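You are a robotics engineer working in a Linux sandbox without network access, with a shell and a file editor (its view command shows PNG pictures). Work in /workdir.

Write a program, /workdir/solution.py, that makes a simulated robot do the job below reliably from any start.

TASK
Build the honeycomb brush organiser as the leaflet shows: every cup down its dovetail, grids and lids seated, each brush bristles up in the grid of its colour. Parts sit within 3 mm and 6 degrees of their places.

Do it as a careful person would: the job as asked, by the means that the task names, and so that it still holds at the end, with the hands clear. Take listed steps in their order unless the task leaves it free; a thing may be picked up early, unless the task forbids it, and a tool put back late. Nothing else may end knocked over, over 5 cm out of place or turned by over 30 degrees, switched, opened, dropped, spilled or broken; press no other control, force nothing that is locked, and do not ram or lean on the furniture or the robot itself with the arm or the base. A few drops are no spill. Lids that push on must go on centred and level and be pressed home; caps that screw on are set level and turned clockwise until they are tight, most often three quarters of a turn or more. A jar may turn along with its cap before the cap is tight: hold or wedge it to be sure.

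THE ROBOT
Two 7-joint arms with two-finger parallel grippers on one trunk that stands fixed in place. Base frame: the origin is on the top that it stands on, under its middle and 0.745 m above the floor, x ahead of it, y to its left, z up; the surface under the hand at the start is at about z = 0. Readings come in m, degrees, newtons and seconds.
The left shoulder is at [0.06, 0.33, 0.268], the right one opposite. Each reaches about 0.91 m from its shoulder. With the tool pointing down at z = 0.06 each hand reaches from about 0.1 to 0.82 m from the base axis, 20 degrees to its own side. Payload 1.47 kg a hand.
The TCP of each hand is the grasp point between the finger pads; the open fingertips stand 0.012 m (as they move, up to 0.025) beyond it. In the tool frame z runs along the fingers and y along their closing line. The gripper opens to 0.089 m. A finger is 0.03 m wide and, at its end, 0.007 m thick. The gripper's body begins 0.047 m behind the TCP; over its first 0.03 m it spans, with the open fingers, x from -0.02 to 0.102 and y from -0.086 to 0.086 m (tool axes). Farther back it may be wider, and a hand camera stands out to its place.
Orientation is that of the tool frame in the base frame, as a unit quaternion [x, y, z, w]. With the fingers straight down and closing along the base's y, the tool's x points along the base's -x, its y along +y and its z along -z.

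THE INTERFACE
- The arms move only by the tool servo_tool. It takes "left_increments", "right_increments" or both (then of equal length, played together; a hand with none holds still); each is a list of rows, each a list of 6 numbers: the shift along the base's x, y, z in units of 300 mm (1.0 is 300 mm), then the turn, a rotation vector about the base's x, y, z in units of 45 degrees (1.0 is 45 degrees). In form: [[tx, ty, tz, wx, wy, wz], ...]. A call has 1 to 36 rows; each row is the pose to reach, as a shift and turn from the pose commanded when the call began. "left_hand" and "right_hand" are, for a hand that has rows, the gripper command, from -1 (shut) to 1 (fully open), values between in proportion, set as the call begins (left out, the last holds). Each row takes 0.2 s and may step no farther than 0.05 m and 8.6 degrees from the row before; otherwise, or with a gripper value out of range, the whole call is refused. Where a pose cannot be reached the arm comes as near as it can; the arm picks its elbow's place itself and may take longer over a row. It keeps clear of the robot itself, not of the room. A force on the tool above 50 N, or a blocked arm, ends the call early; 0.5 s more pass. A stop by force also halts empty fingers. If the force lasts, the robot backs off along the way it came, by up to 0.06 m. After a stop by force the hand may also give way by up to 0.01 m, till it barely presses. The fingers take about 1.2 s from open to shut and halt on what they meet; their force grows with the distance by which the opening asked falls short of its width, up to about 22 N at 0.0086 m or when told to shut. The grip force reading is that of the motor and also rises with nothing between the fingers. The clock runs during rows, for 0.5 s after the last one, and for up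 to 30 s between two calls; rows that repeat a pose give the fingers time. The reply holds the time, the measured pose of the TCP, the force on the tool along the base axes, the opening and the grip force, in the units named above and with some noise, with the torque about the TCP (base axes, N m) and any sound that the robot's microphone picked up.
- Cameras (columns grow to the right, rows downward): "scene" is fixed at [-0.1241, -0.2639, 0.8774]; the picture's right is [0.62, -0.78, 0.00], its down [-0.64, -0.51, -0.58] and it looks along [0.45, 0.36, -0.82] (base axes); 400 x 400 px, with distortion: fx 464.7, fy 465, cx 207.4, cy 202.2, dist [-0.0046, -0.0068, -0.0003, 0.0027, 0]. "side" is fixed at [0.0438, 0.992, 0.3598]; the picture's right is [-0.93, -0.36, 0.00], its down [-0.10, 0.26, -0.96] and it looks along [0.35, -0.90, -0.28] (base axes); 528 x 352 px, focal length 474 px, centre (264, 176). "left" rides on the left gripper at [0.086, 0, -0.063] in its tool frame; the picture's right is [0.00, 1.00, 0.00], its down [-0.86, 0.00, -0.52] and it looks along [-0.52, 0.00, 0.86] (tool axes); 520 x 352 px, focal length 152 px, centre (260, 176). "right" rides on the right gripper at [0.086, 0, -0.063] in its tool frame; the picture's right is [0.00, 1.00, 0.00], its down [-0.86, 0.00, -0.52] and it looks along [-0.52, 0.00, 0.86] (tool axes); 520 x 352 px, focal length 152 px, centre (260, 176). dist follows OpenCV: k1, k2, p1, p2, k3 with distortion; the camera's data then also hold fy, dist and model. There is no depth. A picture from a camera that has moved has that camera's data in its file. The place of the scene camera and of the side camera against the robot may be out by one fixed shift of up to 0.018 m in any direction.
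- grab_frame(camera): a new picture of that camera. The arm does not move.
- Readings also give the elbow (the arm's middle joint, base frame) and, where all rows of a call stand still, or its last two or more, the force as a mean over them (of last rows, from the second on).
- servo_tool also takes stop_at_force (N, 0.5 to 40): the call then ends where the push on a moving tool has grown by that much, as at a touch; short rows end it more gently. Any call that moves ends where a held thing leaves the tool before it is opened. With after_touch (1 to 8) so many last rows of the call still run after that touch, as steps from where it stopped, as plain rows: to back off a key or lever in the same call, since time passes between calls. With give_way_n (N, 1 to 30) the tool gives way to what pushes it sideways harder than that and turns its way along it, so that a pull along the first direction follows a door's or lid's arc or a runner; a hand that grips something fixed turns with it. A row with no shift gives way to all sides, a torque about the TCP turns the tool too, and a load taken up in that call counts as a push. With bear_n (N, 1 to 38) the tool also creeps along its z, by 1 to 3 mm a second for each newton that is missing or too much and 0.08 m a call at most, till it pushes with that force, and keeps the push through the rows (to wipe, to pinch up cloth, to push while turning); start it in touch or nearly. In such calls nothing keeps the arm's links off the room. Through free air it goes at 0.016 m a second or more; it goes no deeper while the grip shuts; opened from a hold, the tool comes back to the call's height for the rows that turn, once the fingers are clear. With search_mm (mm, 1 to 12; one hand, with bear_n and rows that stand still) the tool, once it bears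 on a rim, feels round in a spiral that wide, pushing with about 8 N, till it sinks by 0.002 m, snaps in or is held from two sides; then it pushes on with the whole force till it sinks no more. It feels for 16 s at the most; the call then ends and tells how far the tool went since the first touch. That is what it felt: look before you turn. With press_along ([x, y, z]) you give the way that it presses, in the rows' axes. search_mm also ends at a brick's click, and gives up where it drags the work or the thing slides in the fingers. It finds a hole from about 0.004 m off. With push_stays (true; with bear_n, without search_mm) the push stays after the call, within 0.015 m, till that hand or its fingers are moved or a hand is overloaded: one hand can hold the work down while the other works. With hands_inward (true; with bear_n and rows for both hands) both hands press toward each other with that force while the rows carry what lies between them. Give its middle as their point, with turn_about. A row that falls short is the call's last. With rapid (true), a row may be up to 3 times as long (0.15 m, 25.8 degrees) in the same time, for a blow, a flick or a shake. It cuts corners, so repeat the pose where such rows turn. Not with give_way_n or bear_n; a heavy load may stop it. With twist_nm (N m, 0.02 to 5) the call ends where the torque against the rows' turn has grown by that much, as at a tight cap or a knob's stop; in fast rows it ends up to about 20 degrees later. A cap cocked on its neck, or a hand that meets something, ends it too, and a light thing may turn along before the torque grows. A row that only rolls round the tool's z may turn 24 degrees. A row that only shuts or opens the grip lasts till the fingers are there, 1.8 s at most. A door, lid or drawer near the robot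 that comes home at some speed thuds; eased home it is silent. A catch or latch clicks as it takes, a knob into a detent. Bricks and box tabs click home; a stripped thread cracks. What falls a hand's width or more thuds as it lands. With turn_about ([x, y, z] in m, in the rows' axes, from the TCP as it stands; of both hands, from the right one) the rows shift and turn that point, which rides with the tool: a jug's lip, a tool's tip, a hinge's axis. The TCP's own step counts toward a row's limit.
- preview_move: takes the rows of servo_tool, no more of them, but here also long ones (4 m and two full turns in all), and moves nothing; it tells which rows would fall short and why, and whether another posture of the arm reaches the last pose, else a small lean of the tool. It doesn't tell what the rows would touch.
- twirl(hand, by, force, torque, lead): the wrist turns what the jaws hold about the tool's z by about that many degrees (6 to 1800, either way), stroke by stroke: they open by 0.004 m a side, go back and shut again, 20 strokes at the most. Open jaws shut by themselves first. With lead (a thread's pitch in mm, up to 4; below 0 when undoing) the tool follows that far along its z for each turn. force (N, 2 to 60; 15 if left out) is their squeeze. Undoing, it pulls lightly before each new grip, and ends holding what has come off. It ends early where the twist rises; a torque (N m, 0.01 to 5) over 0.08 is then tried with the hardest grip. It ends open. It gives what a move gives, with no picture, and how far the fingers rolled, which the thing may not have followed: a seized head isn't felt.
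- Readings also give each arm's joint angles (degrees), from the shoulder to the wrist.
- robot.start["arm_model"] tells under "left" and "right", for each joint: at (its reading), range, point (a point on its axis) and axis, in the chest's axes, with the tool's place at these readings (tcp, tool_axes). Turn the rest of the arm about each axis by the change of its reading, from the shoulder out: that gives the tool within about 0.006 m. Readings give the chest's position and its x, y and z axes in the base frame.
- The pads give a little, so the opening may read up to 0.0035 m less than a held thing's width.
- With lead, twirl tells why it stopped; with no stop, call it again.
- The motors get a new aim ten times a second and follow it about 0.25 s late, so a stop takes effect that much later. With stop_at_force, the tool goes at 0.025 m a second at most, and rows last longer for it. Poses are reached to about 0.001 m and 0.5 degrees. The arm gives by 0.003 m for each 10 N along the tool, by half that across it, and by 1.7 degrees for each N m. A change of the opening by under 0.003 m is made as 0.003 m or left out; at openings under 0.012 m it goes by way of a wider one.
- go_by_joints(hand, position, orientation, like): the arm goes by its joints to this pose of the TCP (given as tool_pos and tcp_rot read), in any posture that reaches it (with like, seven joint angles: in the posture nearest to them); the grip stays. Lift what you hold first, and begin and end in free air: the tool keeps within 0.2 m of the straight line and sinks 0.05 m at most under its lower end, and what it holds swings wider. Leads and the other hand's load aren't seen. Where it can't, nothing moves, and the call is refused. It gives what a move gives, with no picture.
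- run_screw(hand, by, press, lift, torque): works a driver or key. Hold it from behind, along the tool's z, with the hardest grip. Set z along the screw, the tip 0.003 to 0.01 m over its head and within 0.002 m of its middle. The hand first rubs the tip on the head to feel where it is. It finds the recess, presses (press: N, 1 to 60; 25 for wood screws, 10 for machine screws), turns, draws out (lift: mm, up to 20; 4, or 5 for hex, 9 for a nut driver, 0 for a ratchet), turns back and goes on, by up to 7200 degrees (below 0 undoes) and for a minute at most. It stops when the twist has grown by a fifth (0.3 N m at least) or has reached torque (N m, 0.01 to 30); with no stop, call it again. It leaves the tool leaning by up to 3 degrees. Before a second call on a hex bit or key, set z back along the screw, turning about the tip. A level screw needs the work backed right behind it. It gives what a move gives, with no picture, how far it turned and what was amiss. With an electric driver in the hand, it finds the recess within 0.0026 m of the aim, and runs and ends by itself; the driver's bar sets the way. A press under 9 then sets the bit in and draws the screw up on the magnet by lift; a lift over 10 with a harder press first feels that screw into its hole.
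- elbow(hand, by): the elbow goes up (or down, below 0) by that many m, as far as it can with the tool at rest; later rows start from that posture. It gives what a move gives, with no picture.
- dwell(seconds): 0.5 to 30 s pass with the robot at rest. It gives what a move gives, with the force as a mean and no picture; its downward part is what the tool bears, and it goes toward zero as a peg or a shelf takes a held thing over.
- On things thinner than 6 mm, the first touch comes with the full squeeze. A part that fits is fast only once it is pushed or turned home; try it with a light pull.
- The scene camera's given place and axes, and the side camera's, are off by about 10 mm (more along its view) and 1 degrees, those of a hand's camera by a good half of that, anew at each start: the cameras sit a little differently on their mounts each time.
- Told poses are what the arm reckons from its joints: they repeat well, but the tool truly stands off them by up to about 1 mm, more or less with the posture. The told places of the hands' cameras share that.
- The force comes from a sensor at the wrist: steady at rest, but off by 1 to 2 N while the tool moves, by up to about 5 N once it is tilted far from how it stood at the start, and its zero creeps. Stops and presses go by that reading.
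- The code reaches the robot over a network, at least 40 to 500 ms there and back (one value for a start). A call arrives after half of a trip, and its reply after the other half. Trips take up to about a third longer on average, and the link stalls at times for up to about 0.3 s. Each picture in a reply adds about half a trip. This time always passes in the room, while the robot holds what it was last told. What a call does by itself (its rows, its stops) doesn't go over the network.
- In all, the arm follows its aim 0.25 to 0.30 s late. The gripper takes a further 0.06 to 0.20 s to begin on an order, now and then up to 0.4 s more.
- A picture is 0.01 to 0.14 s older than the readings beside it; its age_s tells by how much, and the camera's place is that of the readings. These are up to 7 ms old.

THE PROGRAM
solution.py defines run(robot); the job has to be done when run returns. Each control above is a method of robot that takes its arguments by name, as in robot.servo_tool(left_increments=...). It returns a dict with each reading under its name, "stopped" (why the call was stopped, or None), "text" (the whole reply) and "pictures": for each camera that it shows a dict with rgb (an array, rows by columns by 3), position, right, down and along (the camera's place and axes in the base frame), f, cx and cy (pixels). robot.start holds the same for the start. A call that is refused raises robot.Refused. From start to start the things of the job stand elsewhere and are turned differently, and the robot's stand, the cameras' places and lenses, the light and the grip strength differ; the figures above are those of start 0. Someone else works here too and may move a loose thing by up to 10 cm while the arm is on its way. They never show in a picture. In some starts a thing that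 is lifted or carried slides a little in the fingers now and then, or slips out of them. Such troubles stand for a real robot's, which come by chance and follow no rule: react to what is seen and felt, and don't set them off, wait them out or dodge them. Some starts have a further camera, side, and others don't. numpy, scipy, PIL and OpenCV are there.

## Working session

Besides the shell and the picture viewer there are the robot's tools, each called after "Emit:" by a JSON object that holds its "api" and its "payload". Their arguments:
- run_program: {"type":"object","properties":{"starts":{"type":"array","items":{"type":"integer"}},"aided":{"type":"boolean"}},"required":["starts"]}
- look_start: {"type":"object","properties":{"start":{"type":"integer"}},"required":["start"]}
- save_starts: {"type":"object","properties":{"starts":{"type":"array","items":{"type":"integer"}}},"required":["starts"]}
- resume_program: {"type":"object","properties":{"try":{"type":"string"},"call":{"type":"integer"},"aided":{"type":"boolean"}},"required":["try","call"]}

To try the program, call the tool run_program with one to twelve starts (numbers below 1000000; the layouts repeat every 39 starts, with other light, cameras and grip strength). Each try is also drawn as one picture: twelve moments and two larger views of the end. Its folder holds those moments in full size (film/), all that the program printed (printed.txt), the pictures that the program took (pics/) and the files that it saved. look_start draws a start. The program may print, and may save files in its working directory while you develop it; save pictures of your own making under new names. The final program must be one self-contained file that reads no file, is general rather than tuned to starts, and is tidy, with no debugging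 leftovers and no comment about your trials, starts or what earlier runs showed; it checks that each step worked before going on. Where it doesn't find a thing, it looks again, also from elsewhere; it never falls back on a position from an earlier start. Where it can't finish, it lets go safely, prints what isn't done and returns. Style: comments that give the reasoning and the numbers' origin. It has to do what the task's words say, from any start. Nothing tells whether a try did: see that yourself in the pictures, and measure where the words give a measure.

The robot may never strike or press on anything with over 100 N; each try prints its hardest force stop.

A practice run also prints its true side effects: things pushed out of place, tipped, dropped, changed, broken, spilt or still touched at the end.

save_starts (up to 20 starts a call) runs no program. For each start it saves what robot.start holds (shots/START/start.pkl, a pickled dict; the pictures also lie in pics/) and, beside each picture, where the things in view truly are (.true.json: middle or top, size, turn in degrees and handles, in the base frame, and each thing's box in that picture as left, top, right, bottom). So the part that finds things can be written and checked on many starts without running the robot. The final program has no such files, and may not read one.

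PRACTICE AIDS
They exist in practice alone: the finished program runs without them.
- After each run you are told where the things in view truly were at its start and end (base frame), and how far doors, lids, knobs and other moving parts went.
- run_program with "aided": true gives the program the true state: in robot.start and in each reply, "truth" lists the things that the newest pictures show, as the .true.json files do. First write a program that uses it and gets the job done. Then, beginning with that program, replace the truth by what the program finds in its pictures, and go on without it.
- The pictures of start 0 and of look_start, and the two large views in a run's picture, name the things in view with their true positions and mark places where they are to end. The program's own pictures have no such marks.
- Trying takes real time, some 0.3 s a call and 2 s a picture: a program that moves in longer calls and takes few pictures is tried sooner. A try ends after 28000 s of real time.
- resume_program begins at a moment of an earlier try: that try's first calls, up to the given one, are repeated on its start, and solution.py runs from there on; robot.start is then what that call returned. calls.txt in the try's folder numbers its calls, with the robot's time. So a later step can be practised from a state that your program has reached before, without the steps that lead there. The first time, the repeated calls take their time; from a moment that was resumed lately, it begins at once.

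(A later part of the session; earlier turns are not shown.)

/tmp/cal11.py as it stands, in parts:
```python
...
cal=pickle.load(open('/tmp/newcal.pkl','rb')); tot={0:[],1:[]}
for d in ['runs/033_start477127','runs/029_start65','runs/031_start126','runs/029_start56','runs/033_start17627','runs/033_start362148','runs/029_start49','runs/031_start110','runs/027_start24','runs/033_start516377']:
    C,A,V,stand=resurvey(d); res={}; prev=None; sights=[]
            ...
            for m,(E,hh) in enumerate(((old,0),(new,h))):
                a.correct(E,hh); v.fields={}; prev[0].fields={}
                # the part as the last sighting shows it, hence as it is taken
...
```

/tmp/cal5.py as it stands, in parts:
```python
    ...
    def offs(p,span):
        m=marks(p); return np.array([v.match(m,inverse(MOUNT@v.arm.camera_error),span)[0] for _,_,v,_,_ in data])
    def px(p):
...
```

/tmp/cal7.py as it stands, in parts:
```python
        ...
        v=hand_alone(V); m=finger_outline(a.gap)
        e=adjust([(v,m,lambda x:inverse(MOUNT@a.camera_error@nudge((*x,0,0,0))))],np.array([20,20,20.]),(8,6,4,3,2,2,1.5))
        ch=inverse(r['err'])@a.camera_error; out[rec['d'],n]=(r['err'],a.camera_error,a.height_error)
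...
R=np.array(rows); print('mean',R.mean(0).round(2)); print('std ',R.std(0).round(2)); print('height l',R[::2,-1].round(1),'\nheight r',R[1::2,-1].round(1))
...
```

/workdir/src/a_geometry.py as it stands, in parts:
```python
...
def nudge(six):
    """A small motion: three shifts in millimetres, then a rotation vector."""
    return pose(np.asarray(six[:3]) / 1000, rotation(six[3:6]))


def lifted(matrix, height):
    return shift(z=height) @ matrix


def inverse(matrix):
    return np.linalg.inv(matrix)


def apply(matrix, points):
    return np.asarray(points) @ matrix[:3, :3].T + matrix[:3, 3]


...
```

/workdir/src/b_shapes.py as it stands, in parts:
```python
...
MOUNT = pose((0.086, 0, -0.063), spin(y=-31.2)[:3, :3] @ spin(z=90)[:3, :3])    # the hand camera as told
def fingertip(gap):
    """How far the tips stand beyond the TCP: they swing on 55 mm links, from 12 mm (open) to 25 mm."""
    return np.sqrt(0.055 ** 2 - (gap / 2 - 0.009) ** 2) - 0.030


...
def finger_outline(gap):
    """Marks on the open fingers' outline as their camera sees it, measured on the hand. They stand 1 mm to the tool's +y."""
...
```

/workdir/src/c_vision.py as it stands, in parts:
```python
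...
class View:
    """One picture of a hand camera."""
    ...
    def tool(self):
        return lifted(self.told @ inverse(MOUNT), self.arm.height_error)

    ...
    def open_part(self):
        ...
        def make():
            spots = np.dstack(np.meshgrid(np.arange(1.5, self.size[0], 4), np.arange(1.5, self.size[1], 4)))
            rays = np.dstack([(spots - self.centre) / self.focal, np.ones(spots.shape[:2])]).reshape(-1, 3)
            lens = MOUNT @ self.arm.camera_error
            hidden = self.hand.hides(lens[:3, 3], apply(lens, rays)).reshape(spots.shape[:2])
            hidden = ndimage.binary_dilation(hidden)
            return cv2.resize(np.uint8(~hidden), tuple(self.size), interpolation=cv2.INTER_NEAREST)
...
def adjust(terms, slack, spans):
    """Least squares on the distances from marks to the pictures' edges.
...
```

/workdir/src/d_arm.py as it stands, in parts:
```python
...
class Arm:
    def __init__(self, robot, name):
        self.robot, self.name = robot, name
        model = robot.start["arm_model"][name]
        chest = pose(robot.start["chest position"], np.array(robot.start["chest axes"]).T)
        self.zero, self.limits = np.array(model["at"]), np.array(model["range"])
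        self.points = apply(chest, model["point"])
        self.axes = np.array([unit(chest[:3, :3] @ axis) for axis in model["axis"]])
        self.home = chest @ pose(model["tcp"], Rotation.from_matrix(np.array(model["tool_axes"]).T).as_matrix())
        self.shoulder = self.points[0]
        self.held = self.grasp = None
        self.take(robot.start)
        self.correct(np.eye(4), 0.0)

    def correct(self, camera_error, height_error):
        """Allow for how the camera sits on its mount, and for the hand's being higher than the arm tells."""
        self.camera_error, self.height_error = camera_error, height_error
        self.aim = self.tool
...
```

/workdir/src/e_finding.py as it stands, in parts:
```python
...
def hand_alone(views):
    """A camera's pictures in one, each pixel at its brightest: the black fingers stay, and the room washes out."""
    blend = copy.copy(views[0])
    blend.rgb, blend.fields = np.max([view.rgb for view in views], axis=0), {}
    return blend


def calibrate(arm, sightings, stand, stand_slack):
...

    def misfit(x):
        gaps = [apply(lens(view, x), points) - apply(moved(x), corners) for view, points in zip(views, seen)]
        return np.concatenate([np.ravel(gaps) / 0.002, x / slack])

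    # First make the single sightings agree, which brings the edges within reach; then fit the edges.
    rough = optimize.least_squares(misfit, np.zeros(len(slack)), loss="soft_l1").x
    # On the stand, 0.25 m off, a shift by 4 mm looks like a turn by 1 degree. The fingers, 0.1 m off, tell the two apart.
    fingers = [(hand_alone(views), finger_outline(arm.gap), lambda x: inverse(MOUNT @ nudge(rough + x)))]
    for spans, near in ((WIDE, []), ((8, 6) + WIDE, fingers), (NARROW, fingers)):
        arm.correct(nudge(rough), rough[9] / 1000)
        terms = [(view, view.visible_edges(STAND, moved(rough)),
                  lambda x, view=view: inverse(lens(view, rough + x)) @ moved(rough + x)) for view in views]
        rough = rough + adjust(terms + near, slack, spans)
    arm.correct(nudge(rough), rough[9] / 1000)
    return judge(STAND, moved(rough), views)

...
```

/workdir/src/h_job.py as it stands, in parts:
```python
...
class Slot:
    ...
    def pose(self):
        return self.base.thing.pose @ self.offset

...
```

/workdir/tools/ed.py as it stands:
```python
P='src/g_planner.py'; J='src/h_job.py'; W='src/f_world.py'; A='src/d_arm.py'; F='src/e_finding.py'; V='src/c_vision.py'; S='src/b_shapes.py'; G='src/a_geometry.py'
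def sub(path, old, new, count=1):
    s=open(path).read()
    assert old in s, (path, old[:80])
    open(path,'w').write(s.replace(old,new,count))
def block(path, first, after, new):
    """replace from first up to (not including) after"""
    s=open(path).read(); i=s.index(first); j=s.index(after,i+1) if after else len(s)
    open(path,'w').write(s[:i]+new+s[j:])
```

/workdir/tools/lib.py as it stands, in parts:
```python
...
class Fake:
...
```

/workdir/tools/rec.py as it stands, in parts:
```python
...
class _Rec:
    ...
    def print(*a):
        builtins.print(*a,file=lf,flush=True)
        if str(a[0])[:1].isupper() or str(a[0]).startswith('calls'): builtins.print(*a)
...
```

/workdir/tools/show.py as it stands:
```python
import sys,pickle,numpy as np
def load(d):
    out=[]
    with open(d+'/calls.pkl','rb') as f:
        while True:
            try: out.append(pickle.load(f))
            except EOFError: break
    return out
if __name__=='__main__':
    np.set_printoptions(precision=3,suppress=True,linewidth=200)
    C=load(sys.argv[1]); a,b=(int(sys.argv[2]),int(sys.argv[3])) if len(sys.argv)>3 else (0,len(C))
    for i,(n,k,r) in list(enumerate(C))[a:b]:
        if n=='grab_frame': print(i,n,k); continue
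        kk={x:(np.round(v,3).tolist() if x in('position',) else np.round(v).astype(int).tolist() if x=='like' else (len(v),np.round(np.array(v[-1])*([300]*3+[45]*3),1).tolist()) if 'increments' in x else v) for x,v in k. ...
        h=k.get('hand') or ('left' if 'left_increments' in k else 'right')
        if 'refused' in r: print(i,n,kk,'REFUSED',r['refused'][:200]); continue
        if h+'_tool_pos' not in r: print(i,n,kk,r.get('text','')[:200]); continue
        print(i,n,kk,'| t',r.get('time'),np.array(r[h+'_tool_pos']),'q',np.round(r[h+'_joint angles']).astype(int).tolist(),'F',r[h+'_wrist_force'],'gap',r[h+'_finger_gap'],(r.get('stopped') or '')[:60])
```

```bash
cd /workdir && cp -r src /tmp/src_fingers && ./py - <<'EOF'
from ed import *
sub(V,'return lifted(self.told @ inverse(MOUNT), self.arm.height_error)','return lifted(self.told @ inverse(self.arm.mount), self.arm.height_error)')
sub(V,'lens = MOUNT @ self.arm.camera_error','lens = self.arm.mount @ self.arm.camera_error')
sub(F,'lambda x: inverse(MOUNT @ nudge(rough + x))','lambda x: inverse(arm.mount @ nudge(rough + x))')
sub(F,'blend.rgb, blend.fields = np.max([view.rgb for view in views], axis=0), {}','blend.rgb, blend.fields, blend.blur = np.max([view.rgb for view in views], axis=0), {}, None')
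sub(A,'''        self.correct(np.eye(4), 0.0)

    def correct''','''        self.correct(np.eye(4), 0.0)
        # A camera's told place on its hand is steady, but may lie 3 mm off the drawn one.
        self.mount = pose(apply(inverse(self.told), robot.start["pictures"][name]["position"]), MOUNT[:3, :3])

    def correct''')
EOF
./py - <<'EOF'
from lib import *
# put the start pictures' places into the cache
for f in sorted(glob.glob('/tmp/calcache/*.pkl')):
    rec=pickle.load(open(f,'rb'))
    with open(rec['d']+'/calls.pkl','rb') as fh: n,k,st=pickle.load(fh)
    rec['start']['pictures']={c:{'position':st['pictures'][c]['position']} for c in('left','right')}
    pickle.dump(rec,open(f,'wb'))
EOF
sed -i 's/MOUNT@v.arm.camera_error/v.arm.mount@v.arm.camera_error/g' /tmp/cal5.py; sed -i 's/MOUNT@a.camera_error/a.mount@a.camera_error/g' /tmp/cal7.py; ./py /tmp/cal5.py; sed -n 270,322p src/b_shapes.py
```

```text
z,yi,yo,yc [10.513  0.411  7.305  0.034]
[[ 0.5  0.5  0.5 -0.2 -0.2 -0.2 -0.3 -0.3  0.4  0.   0.1  0.1  0.1  0.1  0.1  0.1 -0.1 -0.1 -0.1]
 [-0.4 -0.4 -0.4  0.4  0.4  0.4  0.4  0.4 -0.5 -0.1 -0.  -0.  -0.1 -0.1 -0.1 -0.  -0.1 -0.2 -0.1]]
za,zb,x,yo,yc [10.114 10.165 13.868  7.305  0.024]
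[[ 0.1  0.1  0.1  0.1  0.1  0.   0.  -0.   0.1 -0.1 -0.  -0.1 -0.  -0.   0.   0.  -0.  -0.1 -0.1]
 [ 0.   0.   0.   0.1  0.1  0.1  0.1  0.1 -0.3  0.1  0.1  0.1  0.1 -0.   0.   0.1 -0.2 -0.2 -0.2]]
z,x,yi,yo,yc [10.18  13.961  0.044  7.305  0.025]
[[ 0.1  0.1  0.2  0.   0.   0.   0.  -0.   0.1 -0.1 -0.  -0.1 -0.  -0.   0.   0.  -0.  -0.1 -0.1]
 [-0.  -0.  -0.   0.1  0.2  0.1  0.2  0.2 -0.3  0.1  0.1  0.1  0.1  0.   0.   0.1 -0.2 -0.2 -0.1]]
SHAPES.update({kind: cover_shape(kind) for kind in COVERS})
SHAPES.update({kind: brush_shape(kind) for kind in BRUSHES})
PLAIN_CUPS = {kind: cup_shape(kind).done() for kind in CUPS}
RAIL_ALONE = add_rail(Shape()).done()


# ----------------------------------------------------------------------------
# The gripper, in the tool frame.
# ----------------------------------------------------------------------------
FULL_OPENING = 0.089
MOUNT = pose((0.086, 0, -0.063), spin(y=-31.2)[:3, :3] @ spin(z=90)[:3, :3])    # the hand camera as told


def fingertip(gap):
    """How far the tips stand beyond the TCP: they swing on 55 mm links, from 12 mm (open) to 25 mm."""
    return np.sqrt(0.055 ** 2 - (gap / 2 - 0.009) ** 2) - 0.030


def hand_boxes(gap):
    """The hand as boxes, each [low corner, high corner]. The first four are the fingers."""
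    tip, y = fingertip(gap), gap / 2
    one_side = [[(-0.015, y, tip - 0.05), (0.015, y + 0.007, tip)],                      # pad
                [(-0.009, y + 0.007, tip - 0.05), (0.009, y + 0.013, tip - 0.009)],      # its backing
                [(-0.015, y + 0.002, -0.06), (0.015, y + 0.021, tip - 0.046)],           # inner link
                [(-0.009, y + 0.013, -0.06), (0.009, y + 0.034, tip - 0.040)],           # outer link
                [(-0.009, y + 0.030, -0.10), (0.009, y + 0.050, tip - 0.054)]]
    boxes = []
    for low, high in one_side:
        boxes += [[low, high], [(low[0], -high[1], low[2]), (high[0], -low[1], high[2])]]
    boxes += [[(-0.021, -0.05, -0.08), (0.021, 0.05, -0.047)],      # body, widening toward the wrist
              [(-0.038, -0.05, -0.25), (0.038, 0.05, -0.075)],
              [(-0.060, -0.025, -0.13), (-0.030, 0.025, -0.075)],   # box on its back
              [(0.030, -0.008, -0.125), (0.095, 0.008, -0.065)],    # camera bracket
              [(0.068, -0.020, -0.090), (0.112, 0.020, -0.045)]]    # camera
    return np.array(boxes)


def finger_outline(gap):
    """Marks on the open fingers' outline as their camera sees it, measured on the hand. They stand 1 mm to the tool's +y."""
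    shape, tip, inner, outer = Shape(), fingertip(gap) - 0.002, gap / 2, gap / 2 + 0.0074
    for side in (-1, 1):
        shape.line((0.015, side * outer, tip - 0.012), (0.015, side * outer, tip - 0.002), 3)       # the near outer edge
        shape.line((0.015, side * (inner + 0.002), tip), (0.015, side * outer, tip), 3)             # the tip
        shape.line((-0.011, side * inner, tip), (0.011, side * inner, tip), 5)                      # the pad's end
        shape.line((-0.0138, side * inner, tip - 0.038), (-0.0138, side * inner, tip - 0.006), 8)   # its far edge
    return np.array(shape.marks) + (0, 0.001, 0, 0, 0, 0, 0)


def hand_shape(gap):
    """What the hand hides from its own camera, with 1 mm to spare."""
    shape = Shape()
    for low, high in hand_boxes(gap)[:12] + np.array([-0.001, 0.001])[:, None]:
        shape.solid(rectangle(low[0], high[0], low[1], high[1]), low[2], high[2])
```

```bash
cd /workdir && ./py - <<'EOF'
from ed import *
sub(S,'''as their camera sees it, measured on the hand. They stand 1 mm to the tool's +y."""''','''as their camera sees it, measured on the hand."""''')
sub(S,'return np.array(shape.marks) + (0, 0.001, 0, 0, 0, 0, 0)','return np.array(shape.marks)')
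sub(S,'fingertip(gap) - 0.002, gap / 2, gap / 2 + 0.0074','fingertip(gap) - 0.0019, gap / 2, gap / 2 + 0.0073')
EOF
cat > /tmp/cal13.py <<'EOF'
from lib import *
rows={'left':[],'right':[]}
for f in sorted(glob.glob('/tmp/calcache/*.pkl')):
    rec=pickle.load(open(f,'rb')); rb=Fake(rec['start'])
    for n,r in rec['arms'].items():
        a=Arm(rb,n); a.gap=r['gap']; V=[View(p,a) for p in r['pics']]; a.camera_error=r['err']
        v=hand_alone(V); m=finger_outline(a.gap)
        e=adjust([(v,m,lambda x:inverse(a.mount@a.camera_error@nudge((*x,0,0,0))))],np.array([20,20,20.]),(8,6,4,3,2,2,1.5))
        rows[n].append(e)
        if np.abs(e).max()>1.2: print(rec['d'],n,e.round(1))
for n in rows: R=np.array(rows[n]); print(n,R.mean(0).round(2),R.std(0).round(2))
EOF
./py /tmp/cal13.py; echo; time ./py /tmp/cal7.py 1
```

```text
runs/027_start27 right [0.1 1.5 0.4]
runs/027_start31 left [-0.2 -0.2  1.6]
runs/029_start49 left [-0.8 -0.5  2.2]
runs/029_start53 left [-0.1  0.1 -1.5]
runs/029_start53 right [ 1.8 -1.  -0.1]
runs/029_start61 right [ 0.  -0.2 -1.5]
runs/029_start65 right [ 0.1 -2.7  0.9]
runs/031_start121 right [0.4 0.3 1.2]
runs/031_start126 left [ 0.5 -1.3 -0. ]
runs/033_start17627 right [-0.2 -1.5  0.5]
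runs/033_start477127 right [-0.1 -1.4  0.8]
runs/033_start628570 left [-0.7 -0.3  1.3]
runs/033_start76313 right [-0.  -2.3  1.1]
left [-0.03 -0.01  0.29] [0.39 0.49 0.68]
right [ 0.04 -0.13  0.28] [0.42 0.87 0.55]

027_start31      l 8 0.74>0.73 finger resid [0.1 0.1 0.9] change [-0.4 -0.2  0.7] [0.05 0.09 0.11] h 0.3
029_start49      l 6 0.68>0.67 finger resid [-0.1  0.1  0.9] change [-1.1 -0.5  1.4] [0.05 0.26 0.16] h 0.2
029_start65      r 6 0.67>0.68 finger resid [-0.  -0.   0.2] change [-0.  -3.7  1.1] [-0.67  0.04 -0.13] h 1.9
033_start76313   r 5 0.67>0.67 finger resid [-0.1  0.1  0.6] change [-0.  -3.6  1. ] [-0.64  0.04 -0.05] h 1.7
mean [-0.   -0.    0.01  0.13  0.   -0.06  0.14  0.01  0.   -0.01 -0.   -0.01  0.04 -0.02  0.06  0.14]
std  [0.01 0.07 0.09 0.25 0.48 1.04 0.4  0.21 0.1  0.1  0.03 0.03 0.34 0.35 0.32 0.55]
height l [-0.7 -0.8  0.4 -0.2  0.3  0.4  0.1  0.3 -0.1  0.2  0.1  0.1 -0.3 -0.6  0.2  0.1  0.1 -0.   0.4 -0.1  0.4 -0.2 -0.   1.3  0.1 -0.6  0.3 -0.5  0.3 -0.   0.3 -0.6  0.1  0.3  0.1  0.7  0.4  0.1 -0.5
 -0.1  0.1] 
height r [ 0.4  0.4 -0.  -1.1 -0.4  0.4  0.3 -0.8 -0.   0.8 -0.  -0.  -0.1 -0.8  0.3  0.2  0.4  0.1  0.7  0.1  1.9  0.1  0.2 -0.5 -0.3  0.3  0.   0.9  0.5  0.4 -0.7  0.3  0.9 -0.4  0.7  1.  -0.4  1.4 -0.4
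  1.7  1.2]
real	0m23.413s
user	0m23.125s
sys	0m0.280s
```

```bash
cd /workdir && sed -i 's/v.fields={}; prev\[0\].fields={}/v.fields={}; prev[0].fields={}; v.blur=prev[0].blur=None/; s#runs/033_start516377#runs/033_start76313#' /tmp/cal11.py && time ./py /tmp/cal11.py
```

```text
033_start477127  l 15 old [-0.66 -0.3   0.28  0.67] new [-0.68 -0.07  0.31  0.67]
029_start65      l 7 old [-0.35  0.29  0.37  0.68] new [-0.03  0.17  0.35  0.68]
029_start65      r 5 old [-2.5  -0.32  1.66  0.73] new [-2.82 -0.33  2.14  0.73]
031_start126     l 13 old [-0.97 -0.35  0.08  0.65] new [-0.49 -0.08 -0.06  0.65]
029_start56      l 7 old [-0.22 -0.1  -0.07  0.75] new [-0.14 -0.19 -0.11  0.75]
029_start56      r 5 old [-0.42 -0.22  0.05  0.74] new [-0.17 -0.16  0.08  0.74]
033_start17627   l 11 old [-0.36  0.44  0.01  0.72] new [-0.29  0.19 -0.    0.71]
033_start17627   r 1 old [-3.66 -0.01  3.56  0.64] new [-0.27 -0.77  0.18  0.55]
033_start362148  l 12 old [-0.36  0.    0.07  0.76] new [-0.34  0.06  0.04  0.75]
029_start49      l 12 old [-0.55  0.69  0.02  0.62] new [-0.75  0.14  0.1   0.65]
029_start49      r 1 old [-1.    0.11 -0.07  0.7 ] new [-1.04  0.04 -0.02  0.7 ]
031_start110     l 12 old [-0.42  0.79  0.03  0.74] new [-0.46  0.31  0.05  0.74]
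027_start24      l 12 old [ 0.19 -0.24 -0.21  0.73] new [-0.05 -0.05 -0.11  0.74]
033_start76313   l 12 old [-0.63  0.17  0.26  0.79] new [-0.65  0.08  0.15  0.78]
real	0m55.233s
user	0m53.810s
sys	0m1.388s
```

```bash
cd /workdir && sed -n 1,330p src/h_job.py
```

```text
# ----------------------------------------------------------------------------
# The organiser, as the leaflet shows it.
# ----------------------------------------------------------------------------
class Slot:
    """A place in the organiser, given from the part that carries it. period: the turn after which a part is alike."""

    def __init__(self, kind, base, offset, period):
        self.kind, self.base, self.offset, self.period = kind, base, offset, period
        self.thing = None

    @property
    def pose(self):
        return self.base.thing.pose @ self.offset

    @property
    def depth(self):
        """How far a part goes down from where it would land if it missed."""
        if self.kind in BRUSHES:
            return LID_TOP - self.offset[2, 3]
        return HUB_TOP - PLATE_TOP if self.kind in CUPS else PLUG

    def targets(self):
        """The part's equal poses, each with its cost. The last cup's neighbours leave the fingers no
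        room to take it all the way: it is let go with its rail wholly in the dovetail."""
        if self.kind in CUPS:
            return [(self.pose, 0)] + [(lifted(self.pose, lift), 1 + 100 * lift) for lift in (0.014, 0.017, 0.020)]
        return [(self.pose @ spin(z=turn), 0) for turn in range(0, 360, self.period)]

    def feelers(self, outward, ahead, misses):
        """The offsets at which to try for the opening, given the ways out from the hub and toward the camera."""
        if self.kind in CUPS:       # not farther out, where the rail would pass its slot by
            way, steps = outward, [(0, 0), (-1.8, 0), (0, 1.8), (0, -1.8)]
        elif self.kind in COVERS:   # a plug finds its way from 1.2 mm off; a picture errs most along the line of sight
            way, steps = ahead, [(0, 0), (-1.7, 0), (1.7, 0), (-3.4, 0), (3.4, 0)]
            steps += itertools.product((-0.9, 0.9, -2.6, 2.6), (-1.5, 1.5))
        else:                       # a hole takes a tip from 3.3 mm off; after a first miss, the tip is measured again
            way, steps = ahead, [(0, 0), (3.5, 0), (-3.5, 0), (0, 3.5), (0, -3.5)][:5 if misses else 1]
        return [(heading(bearing(way)) * along + heading(bearing(way) + 90) * across) / 1000 for along, across in steps]

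    def distance(self, place):
        """How far the middle of a part at place is from where it belongs."""
        middle = UP * SHAPES[self.kind].middle[2]
        return np.linalg.norm(apply(place, middle) - apply(self.pose, middle))

    def settle(self, views, others):
        """Fit a part within the play that it has in this place. From a single start, the fit might
        take the inner edge of a cup's 2.5 mm wall for the outer."""
        shape, lean = SHAPES[self.kind], 1 if self.kind in BRUSHES else 0.01
        starts = [self.pose @ shift(*aside) for aside in [(0, 0), *polygon(0.002, 4)]]
        fits = [refine(shape, start, views, others, (1, 1, 0.01, lean, lean, 1.5), NARROW) for start in starts]
        fits = [fit for fit in fits if self.distance(fit.pose) < 0.004] or [judge(shape, self.pose, views, others)]
        return max(fits, key=lambda fit: fit.support - 15 * self.distance(fit.pose))    # the nearer, in a near tie

    def seat(self, thing):
        self.thing, thing.slot = thing, self

    def vacate(self):
        self.thing.slot, self.thing = None, None


def leaflet_steps(stand):
    """The leaflet's steps, each a list of slots. Angles are about the hub: 0 is to the right, 90 the back."""
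    root = Slot("stand", None, None, 60)
    root.seat(stand)
    cups = {angle: Slot(kind, root, spin(z=angle) @ shift(SEAT_RADIUS, 0, PLATE_TOP) @ spin(z=180), 360)
            for kind, angles in (("tall", (60, 120)), ("medium", (0, 180)), ("low", (240, 300))) for angle in angles}
    covers = [Slot(kind, cups[angle], shift(z=CUP_HEIGHT[cups[angle].kind] - PLUG) @ spin(z=180 - angle),
                   60 if kind == "lid" else 120)
              for kind, angle in (("lid", 240), ("lid", 300), ("lid", 0), ("lid", 180), ("black grid", 120), ("purple grid", 60))]
    floor = CUP_FLOOR + PLUG - CUP_HEIGHT["tall"]
    brushes = [Slot(grid.kind.replace("grid", "brush"), grid, pose(heading(hole) * HOLE_RING + UP * floor), 15)
               for grid in covers[4:] for hole in HOLE_ANGLES]
    return [[slot for slot in cups.values() if slot.kind == kind] for kind in CUPS] + [covers, brushes]


def resting_places(thing, spots):
    """Poses, with their costs, in which a part can be put down to be taken anew: upright if the hand
    can manage it, else as near to that as will do, and not turned as it was the last times."""
    if thing.kind in CUPS:      # on its side, it lies on a flat other than the rail's
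        ways = [(0, 0, 0)] + [(90, roll, 4) for roll in (60, 120, 180, 240, 300) if tilt_of(thing.pose) > 45]
    elif thing.kind in COVERS:  # from 60 degrees it drops back onto its plug; at 72 it stands on edge, at 141 on its knob
        ways = [(0, 0, 0)] + [(tilt, roll, tilt / 15) for tilt in (25, 45, 60, 72, 141) for roll in range(0, 360, 30)
                              if tilt < tilt_of(thing.pose) + 5]
    else:
        ways = [(90, roll, 0) for roll in range(0, 360, 15)]
    places = []
    for (rank, spot), (tilt, roll, cost), yaw in itertools.product(enumerate(spots), ways, range(0, 360, 45)):
        place = pose(spot, rotation((0, 0, yaw)) @ rotation((0, tilt, 0)) @ rotation((0, 0, roll))) @ shift(*-thing.shape.middle)
        cost += 0.3 * rank + 2 * sum(gap_between(place, earlier)[1] < 25 for earlier in thing.rested)
        places.append((lifted(place, -apply(place, thing.shape.skin)[:, 2].min()), cost))
    return places


# ----------------------------------------------------------------------------
# The job.
# ----------------------------------------------------------------------------
TRIES = 9           # for one slot; putting a part down to take it anew counts as one
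ROUNDS = 3          # of building and inspecting
TOUCH = 5           # N: well above the 1 to 2 N by which the reading is off in motion


class Job:
    def __init__(self, robot):
        self.arms = [Arm(robot, "left"), Arm(robot, "right")]
        self.world = World(functools.partial(robot.dwell, seconds=0.5))
        self.planner = Planner(self.world, self.arms)
        self.busy = self.arms[1]    # the one arm that is not at rest
        self.steps, self.doubtful = [], []
        self.scans = 0
        self.lost_at = None         # where a part was last known that has gone from there

    # Getting about.
    def use(self, arm):
        if arm is not self.busy:
            self.travel(self.planner.rests[self.busy])
            self.busy = arm

    def move(self, arm, goal, near):
        """Swing the arm to goal, in a posture near the given one."""
        self.use(arm)
        joints = arm.solve(goal, near)
        stops = arm.allows(joints) and self.planner.route(arm, goal, joints)
        log("travel", arm.name, show(goal), np.round(joints).astype(int).tolist() if stops else None, stops and len(stops)) #DEV
        if not stops:
            raise Unreachable("the %s arm has no clear way to its goal" % arm.name)
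        for stop in stops:
            before = arm.tool, arm.joints
            try:
                arm.swing(goal if stop is stops[-1] else arm.forward(stop)[0], stop)
            except Blocked:     # go back the way it came, and keep away from there
                self.planner.bumps.append(arm.links(arm.joints)[2][-1])
                arm.swing(*before)
                raise

    def travel(self, station, goal=None):
        """Go to a station, or to a goal above it; one that proves out of reach is not planned for again."""
        try:
            self.move(station.arm, station.tool if goal is None else goal, station.joints)
        except Unreachable:
            self.planner.refused.append(station)
            raise

    def rise(self, arm, stand_off=0.0):
        """Draw the hand back along its fingers, then lift it above the things."""
        backed = arm.aim @ shift(z=-stand_off)
        goal = self.planner.above(backed, arm.gap, self.planner.space(arm.held), load_of(arm.held, arm.grasp))
        if stand_off:
            arm.glide(backed, 0.06)
        if gap_between(goal, backed)[0] > 0.002:
            arm.glide(goal, 0.1)

    def peek(self, arm, point, height, back, sides, pitch):
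        """A picture from a viewpoint, as a list: empty if the arm cannot get there."""
        station = self.planner.viewpoint(arm, point, height, back, sides, pitch)
        with contextlib.suppress(Unreachable):
            if station:
                self.travel(station)
                return [arm.look()]
        return []

    def look_round(self, arm, point, count=3, back=0.08, pitch=5):
        """Pictures of a point from several sides. The lens is wide: the hand need not come nearer than 0.26 m to its foot."""
        way = (point - arm.shoulder) * (1, 1, 0)
        point = point + unit(way) * max(0, 0.26 - np.linalg.norm(way))
        outward = bearing(way) + 25 * (self.scans % 3)
        sides = np.linspace(-120, 120, count) * (1 if (arm.joints[6] > 0) == (arm.name == "right") else -1)
        return [view for side in sides
                for view in self.peek(arm, point, 0.25, back, outward + side + np.array([0, 25, -25]), pitch)]

    def look_over(self, arm, point):
        """The same from above and then aslant, which shows heights and how the brushes lean."""
        return self.look_round(arm, point, 3) + self.look_round(arm, point, 4, 0.17, -15)

    def nearer_arm(self, point):
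        return self.busy if self.busy.held else self.arms[int(point[1] < -0.05)]

    # Finding things.
    def scan(self, arm):
        """Pictures from 0.3 m up, in a zigzag over the arm's half of the table. Each new scan takes other places."""
        ys = np.arange(0.1, 0.7, 0.08) if arm.name == "left" else np.arange(-0.36, 0.1, 0.08)
        views = []
        for k, y in enumerate(ys + 0.02 * (self.scans // 2 % 4)):
            point = np.array([0.25 if (k + self.scans) % 2 else 0.41, y, 0])
            views += self.peek(arm, point, 0.3, 0, bearing(arm.shoulder - point) + np.array([35, -35, 80, -80]), 15)
        return views

    def calibrate(self, arm, middle, views):
        """Take the hub from four sides and slants, and fit the camera's place on the hand to that."""
        outward = bearing(middle - arm.shoulder)
        stances = (120, 10, 0.02, 0.29), (40, -25, 0.07, 0.23), (-40, 0, 0.05, 0.275), (-120, -25, 0.09, 0.23)
        for side, pitch, back, height in stances:
            side *= 1 if arm.name == "left" else -1
            # Where the robot itself is in the way, the view is turned a little or taken from farther out.
            for aside, turn in itertools.product(((0, 0, 0), (0.05, 0, 0), (0.05, -0.05, 0), (0.1, -0.05, 0)), (0, 30, -30)):
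                taken = self.peek(arm, middle + aside, height, back, [outward + side + turn], pitch)
                views += taken
                if taken:
                    break
        fits = [(view, find_stand([view], middle, 0.025)) for view in views
                if view.arm is arm and np.linalg.norm((view.camera[:3, 3] - middle)[:2]) < 0.2]
        sightings = [(view, fit.pose) for view, fit in fits if fit]
        if len(sightings) < 2:
            raise Setback("the %s camera does not see the stand well enough" % arm.name)
        if self.world.stand:
            fit = calibrate(arm, sightings, self.world.stand.pose, 0.7)
        else:
            start = upright(np.median([place[:3, 3] for _, place in sightings], axis=0) * (1, 1, 0), yaw_of(sightings[-1][1]))
            fit = calibrate(arm, sightings, start, 10)
        log("calibrated", arm.name, len(sightings), "%.2f" % fit.support, show(fit.pose), diff(np.eye(4), arm.camera_error), "height %.1f" % (arm.height_error * 1000)) #DEV
        if fit.support < 0.45:
            arm.correct(np.eye(4), 0.0)
            raise Setback("the %s camera's views of the stand do not agree" % arm.name)
        return fit.pose

    def survey(self):
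        """Find the stand, calibrate both cameras on it, and find the leaflet and the parts."""
        left, right = self.arms
        self.world.things.clear()
        self.world.stand = None
        views = self.scan(left)
        fits = [find_stand([view], view.camera[:3, 3], 0.16) for view in views if view.camera[1, 3] < 0.45]
        fit = max(filter(None, fits), key=lambda fit: fit.support * np.sqrt(fit.seen), default=None)
        if not fit:
            raise Setback("the stand is not in sight")
        place = self.calibrate(left, fit.pose[:3, 3] * (1, 1, 0), views)
        # The stand is alike from six sides. Its back, for the tall cups, is the side away from the robot.
        self.world.stand = self.world.add("stand", like_turn(place, spin(z=-90)))
        views += self.scan(right)
        self.calibrate(right, place[:3, 3], views)
        leaflet = find_leaflet(views)
        if not leaflet:
            raise Setback("the leaflet is not in sight")
        self.world.add("leaflet", leaflet.pose)
        self.world.note_table(views)
        self.steps = leaflet_steps(self.world.stand)
        self.world.seek(views, CUPS + COVERS)
        self.report() #DEV
        brushes = self.world.of_kind(*BRUSHES)
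        if brushes and any(map(self.world.missing, BRUSHES)):     # in their rack they hide each other
            self.search_near(np.mean([brush.middle for brush in brushes], axis=0), ())
        if any(map(self.world.missing, KIT)):
            self.search_table(CUPS + COVERS)

    def report(self): #DEV
        log("world", "; ".join(t.kind + show(t.pose) + (str(t.votes.round().astype(int).tolist()) if t.kind in CUPS else "") for t in self.world.things), "missing", [k for k in KIT if self.world.missing(k)]) #DEV

    def search_table(self, may_lie):
        self.scans += 1
        views = [view for arm in (self.busy, self.planner.other(self.busy)) for view in self.scan(arm)]
        self.world.review(views)
        self.world.seek(views, may_lie)
        self.report() #DEV

    def search_near(self, point, may_lie=KIT):
        """Look for missing parts round a point: someone may have moved one by 0.1 m, or it fell there."""
        views = self.look_round(self.nearer_arm(point), point, 4)
        self.world.review(views)
        self.world.seek(views, may_lie, point, 0.15)
        self.report() #DEV

    def lose(self, thing, why):
        self.world.things.remove(thing)
        self.lost_at = thing.middle
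        raise Setback("the %s %s" % (thing.kind, why))

    def sight(self, arm, thing):
        """Settle a loose part's pose in a new picture."""
        view, others, before = arm.look(), self.world.bodies(thing), thing.pose
        slack = (2, 2, 1, 1.5, 1.5, 0.01) if thing.kind in BRUSHES else (3, 3, 2, 3, 3, 4)
        fit = refine(fitting_shape(thing.kind), thing.pose, [view], others, slack)
        log("sight", thing.kind, "%.2f %d" % (fit.support, fit.seen), "like %.2f" % likeness(thing.kind, fit.pose, [view], others), diff(before, fit.pose)) #DEV
        if fit.support < REFUTED:
            self.lose(thing, "is not where it was")
        # One picture tells a thin rod's distance to 1 mm, half as well as the earlier ones from several sides.
        if thing.kind not in BRUSHES or np.linalg.norm(apply(fit.pose, thing.shape.middle) - thing.middle) > 0.0025:
            thing.pose = fit.pose
        if thing.kind in CUPS:
            thing.weigh([view], others)
            log("rail", thing.votes.round().astype(int).tolist()) #DEV
        if gap_between(before, thing.pose)[1] > 20:
            raise Setback("the %s is turned otherwise than it seemed" % thing.kind)

    def study(self, cup):
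        """Make sure of a cup's rail and mouth: look along one that lies, and from all round if doubt remains."""
        arm, others = self.nearer_arm(cup.middle), self.world.bodies(cup)
        for end in (0, 180) if lies(cup.pose) else ():
            sides = bearing(cup.pose[:3, 2]) % 180 + end + np.array([0, 20, -20, 40, -40])
            cup.weigh(self.peek(arm, cup.middle, 0.2, 0.19, sides, -15), others)
            log("ends", show(cup.pose), cup.votes.round().astype(int).tolist()) #DEV
        if cup.in_doubt:
            cup.weigh(self.look_round(arm, cup.middle), others)
            log("more rail", cup.votes.round().astype(int).tolist()) #DEV

    def follow_stand(self, arm, view):
        if not self.world.track_stand([view]):
            self.rise(arm)
            self.world.track_stand(self.look_round(arm, self.world.stand.pose[:3, 3]), search_round=True)
            raise Setback("the stand is not where it was")

    def sight_held(self, arm, view):
        """Measure how the part sits in the fingers. Tells whether that is sure; a brush's tip has to be where expected."""
        thing, grasp = arm.held, arm.grasp
        if arm.gap < grasp.width - 0.005:
            raise Setback("the fingers have closed further")
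        if thing.kind in BRUSHES and not grasp.firm:     # held square on, it lies along the picture's edge
            return False
        before = view.tool @ inverse(grasp.taken) #DEV
        if thing.kind in BRUSHES:
            thing.pose, tip = fit_held_brush(thing.shape, view, grasp.tool)
            sure = tip is not None and abs(tip) < 0.002
        else:
            # Each fit starts anew from how the part was taken, so that the pictures' errors do not add up.
            fit, slid = fit_held(thing.shape, view, grasp.taken, 5 if thing.kind in COVERS else 0.7)
            thing.pose, sure = fit.pose, fit.support > REFUTED
            if slid:
                grasp.taken = inverse(fit.pose) @ view.tool
                log("slid") #DEV
        log("held", thing.kind, diff(inverse(view.tool) @ before, inverse(view.tool) @ thing.pose), truly(thing)) #DEV
        grasp.tool = inverse(thing.pose) @ view.tool
        return sure

    def show_held(self, arm):
        """Hold the part at other places until it stands out against what lies behind it. Tells whether it did."""
        start, joints, sure = arm.aim, arm.joints, False
        aside = np.cross(UP, start[:3, 0])
        for rise, across in ((0.04, 0), (0.02, 0.05), (0.02, -0.05), (0.08, 0), (0.06, 0.1), (0.06, -0.1)):
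            with contextlib.suppress(Unreachable):
                if not sure:
```

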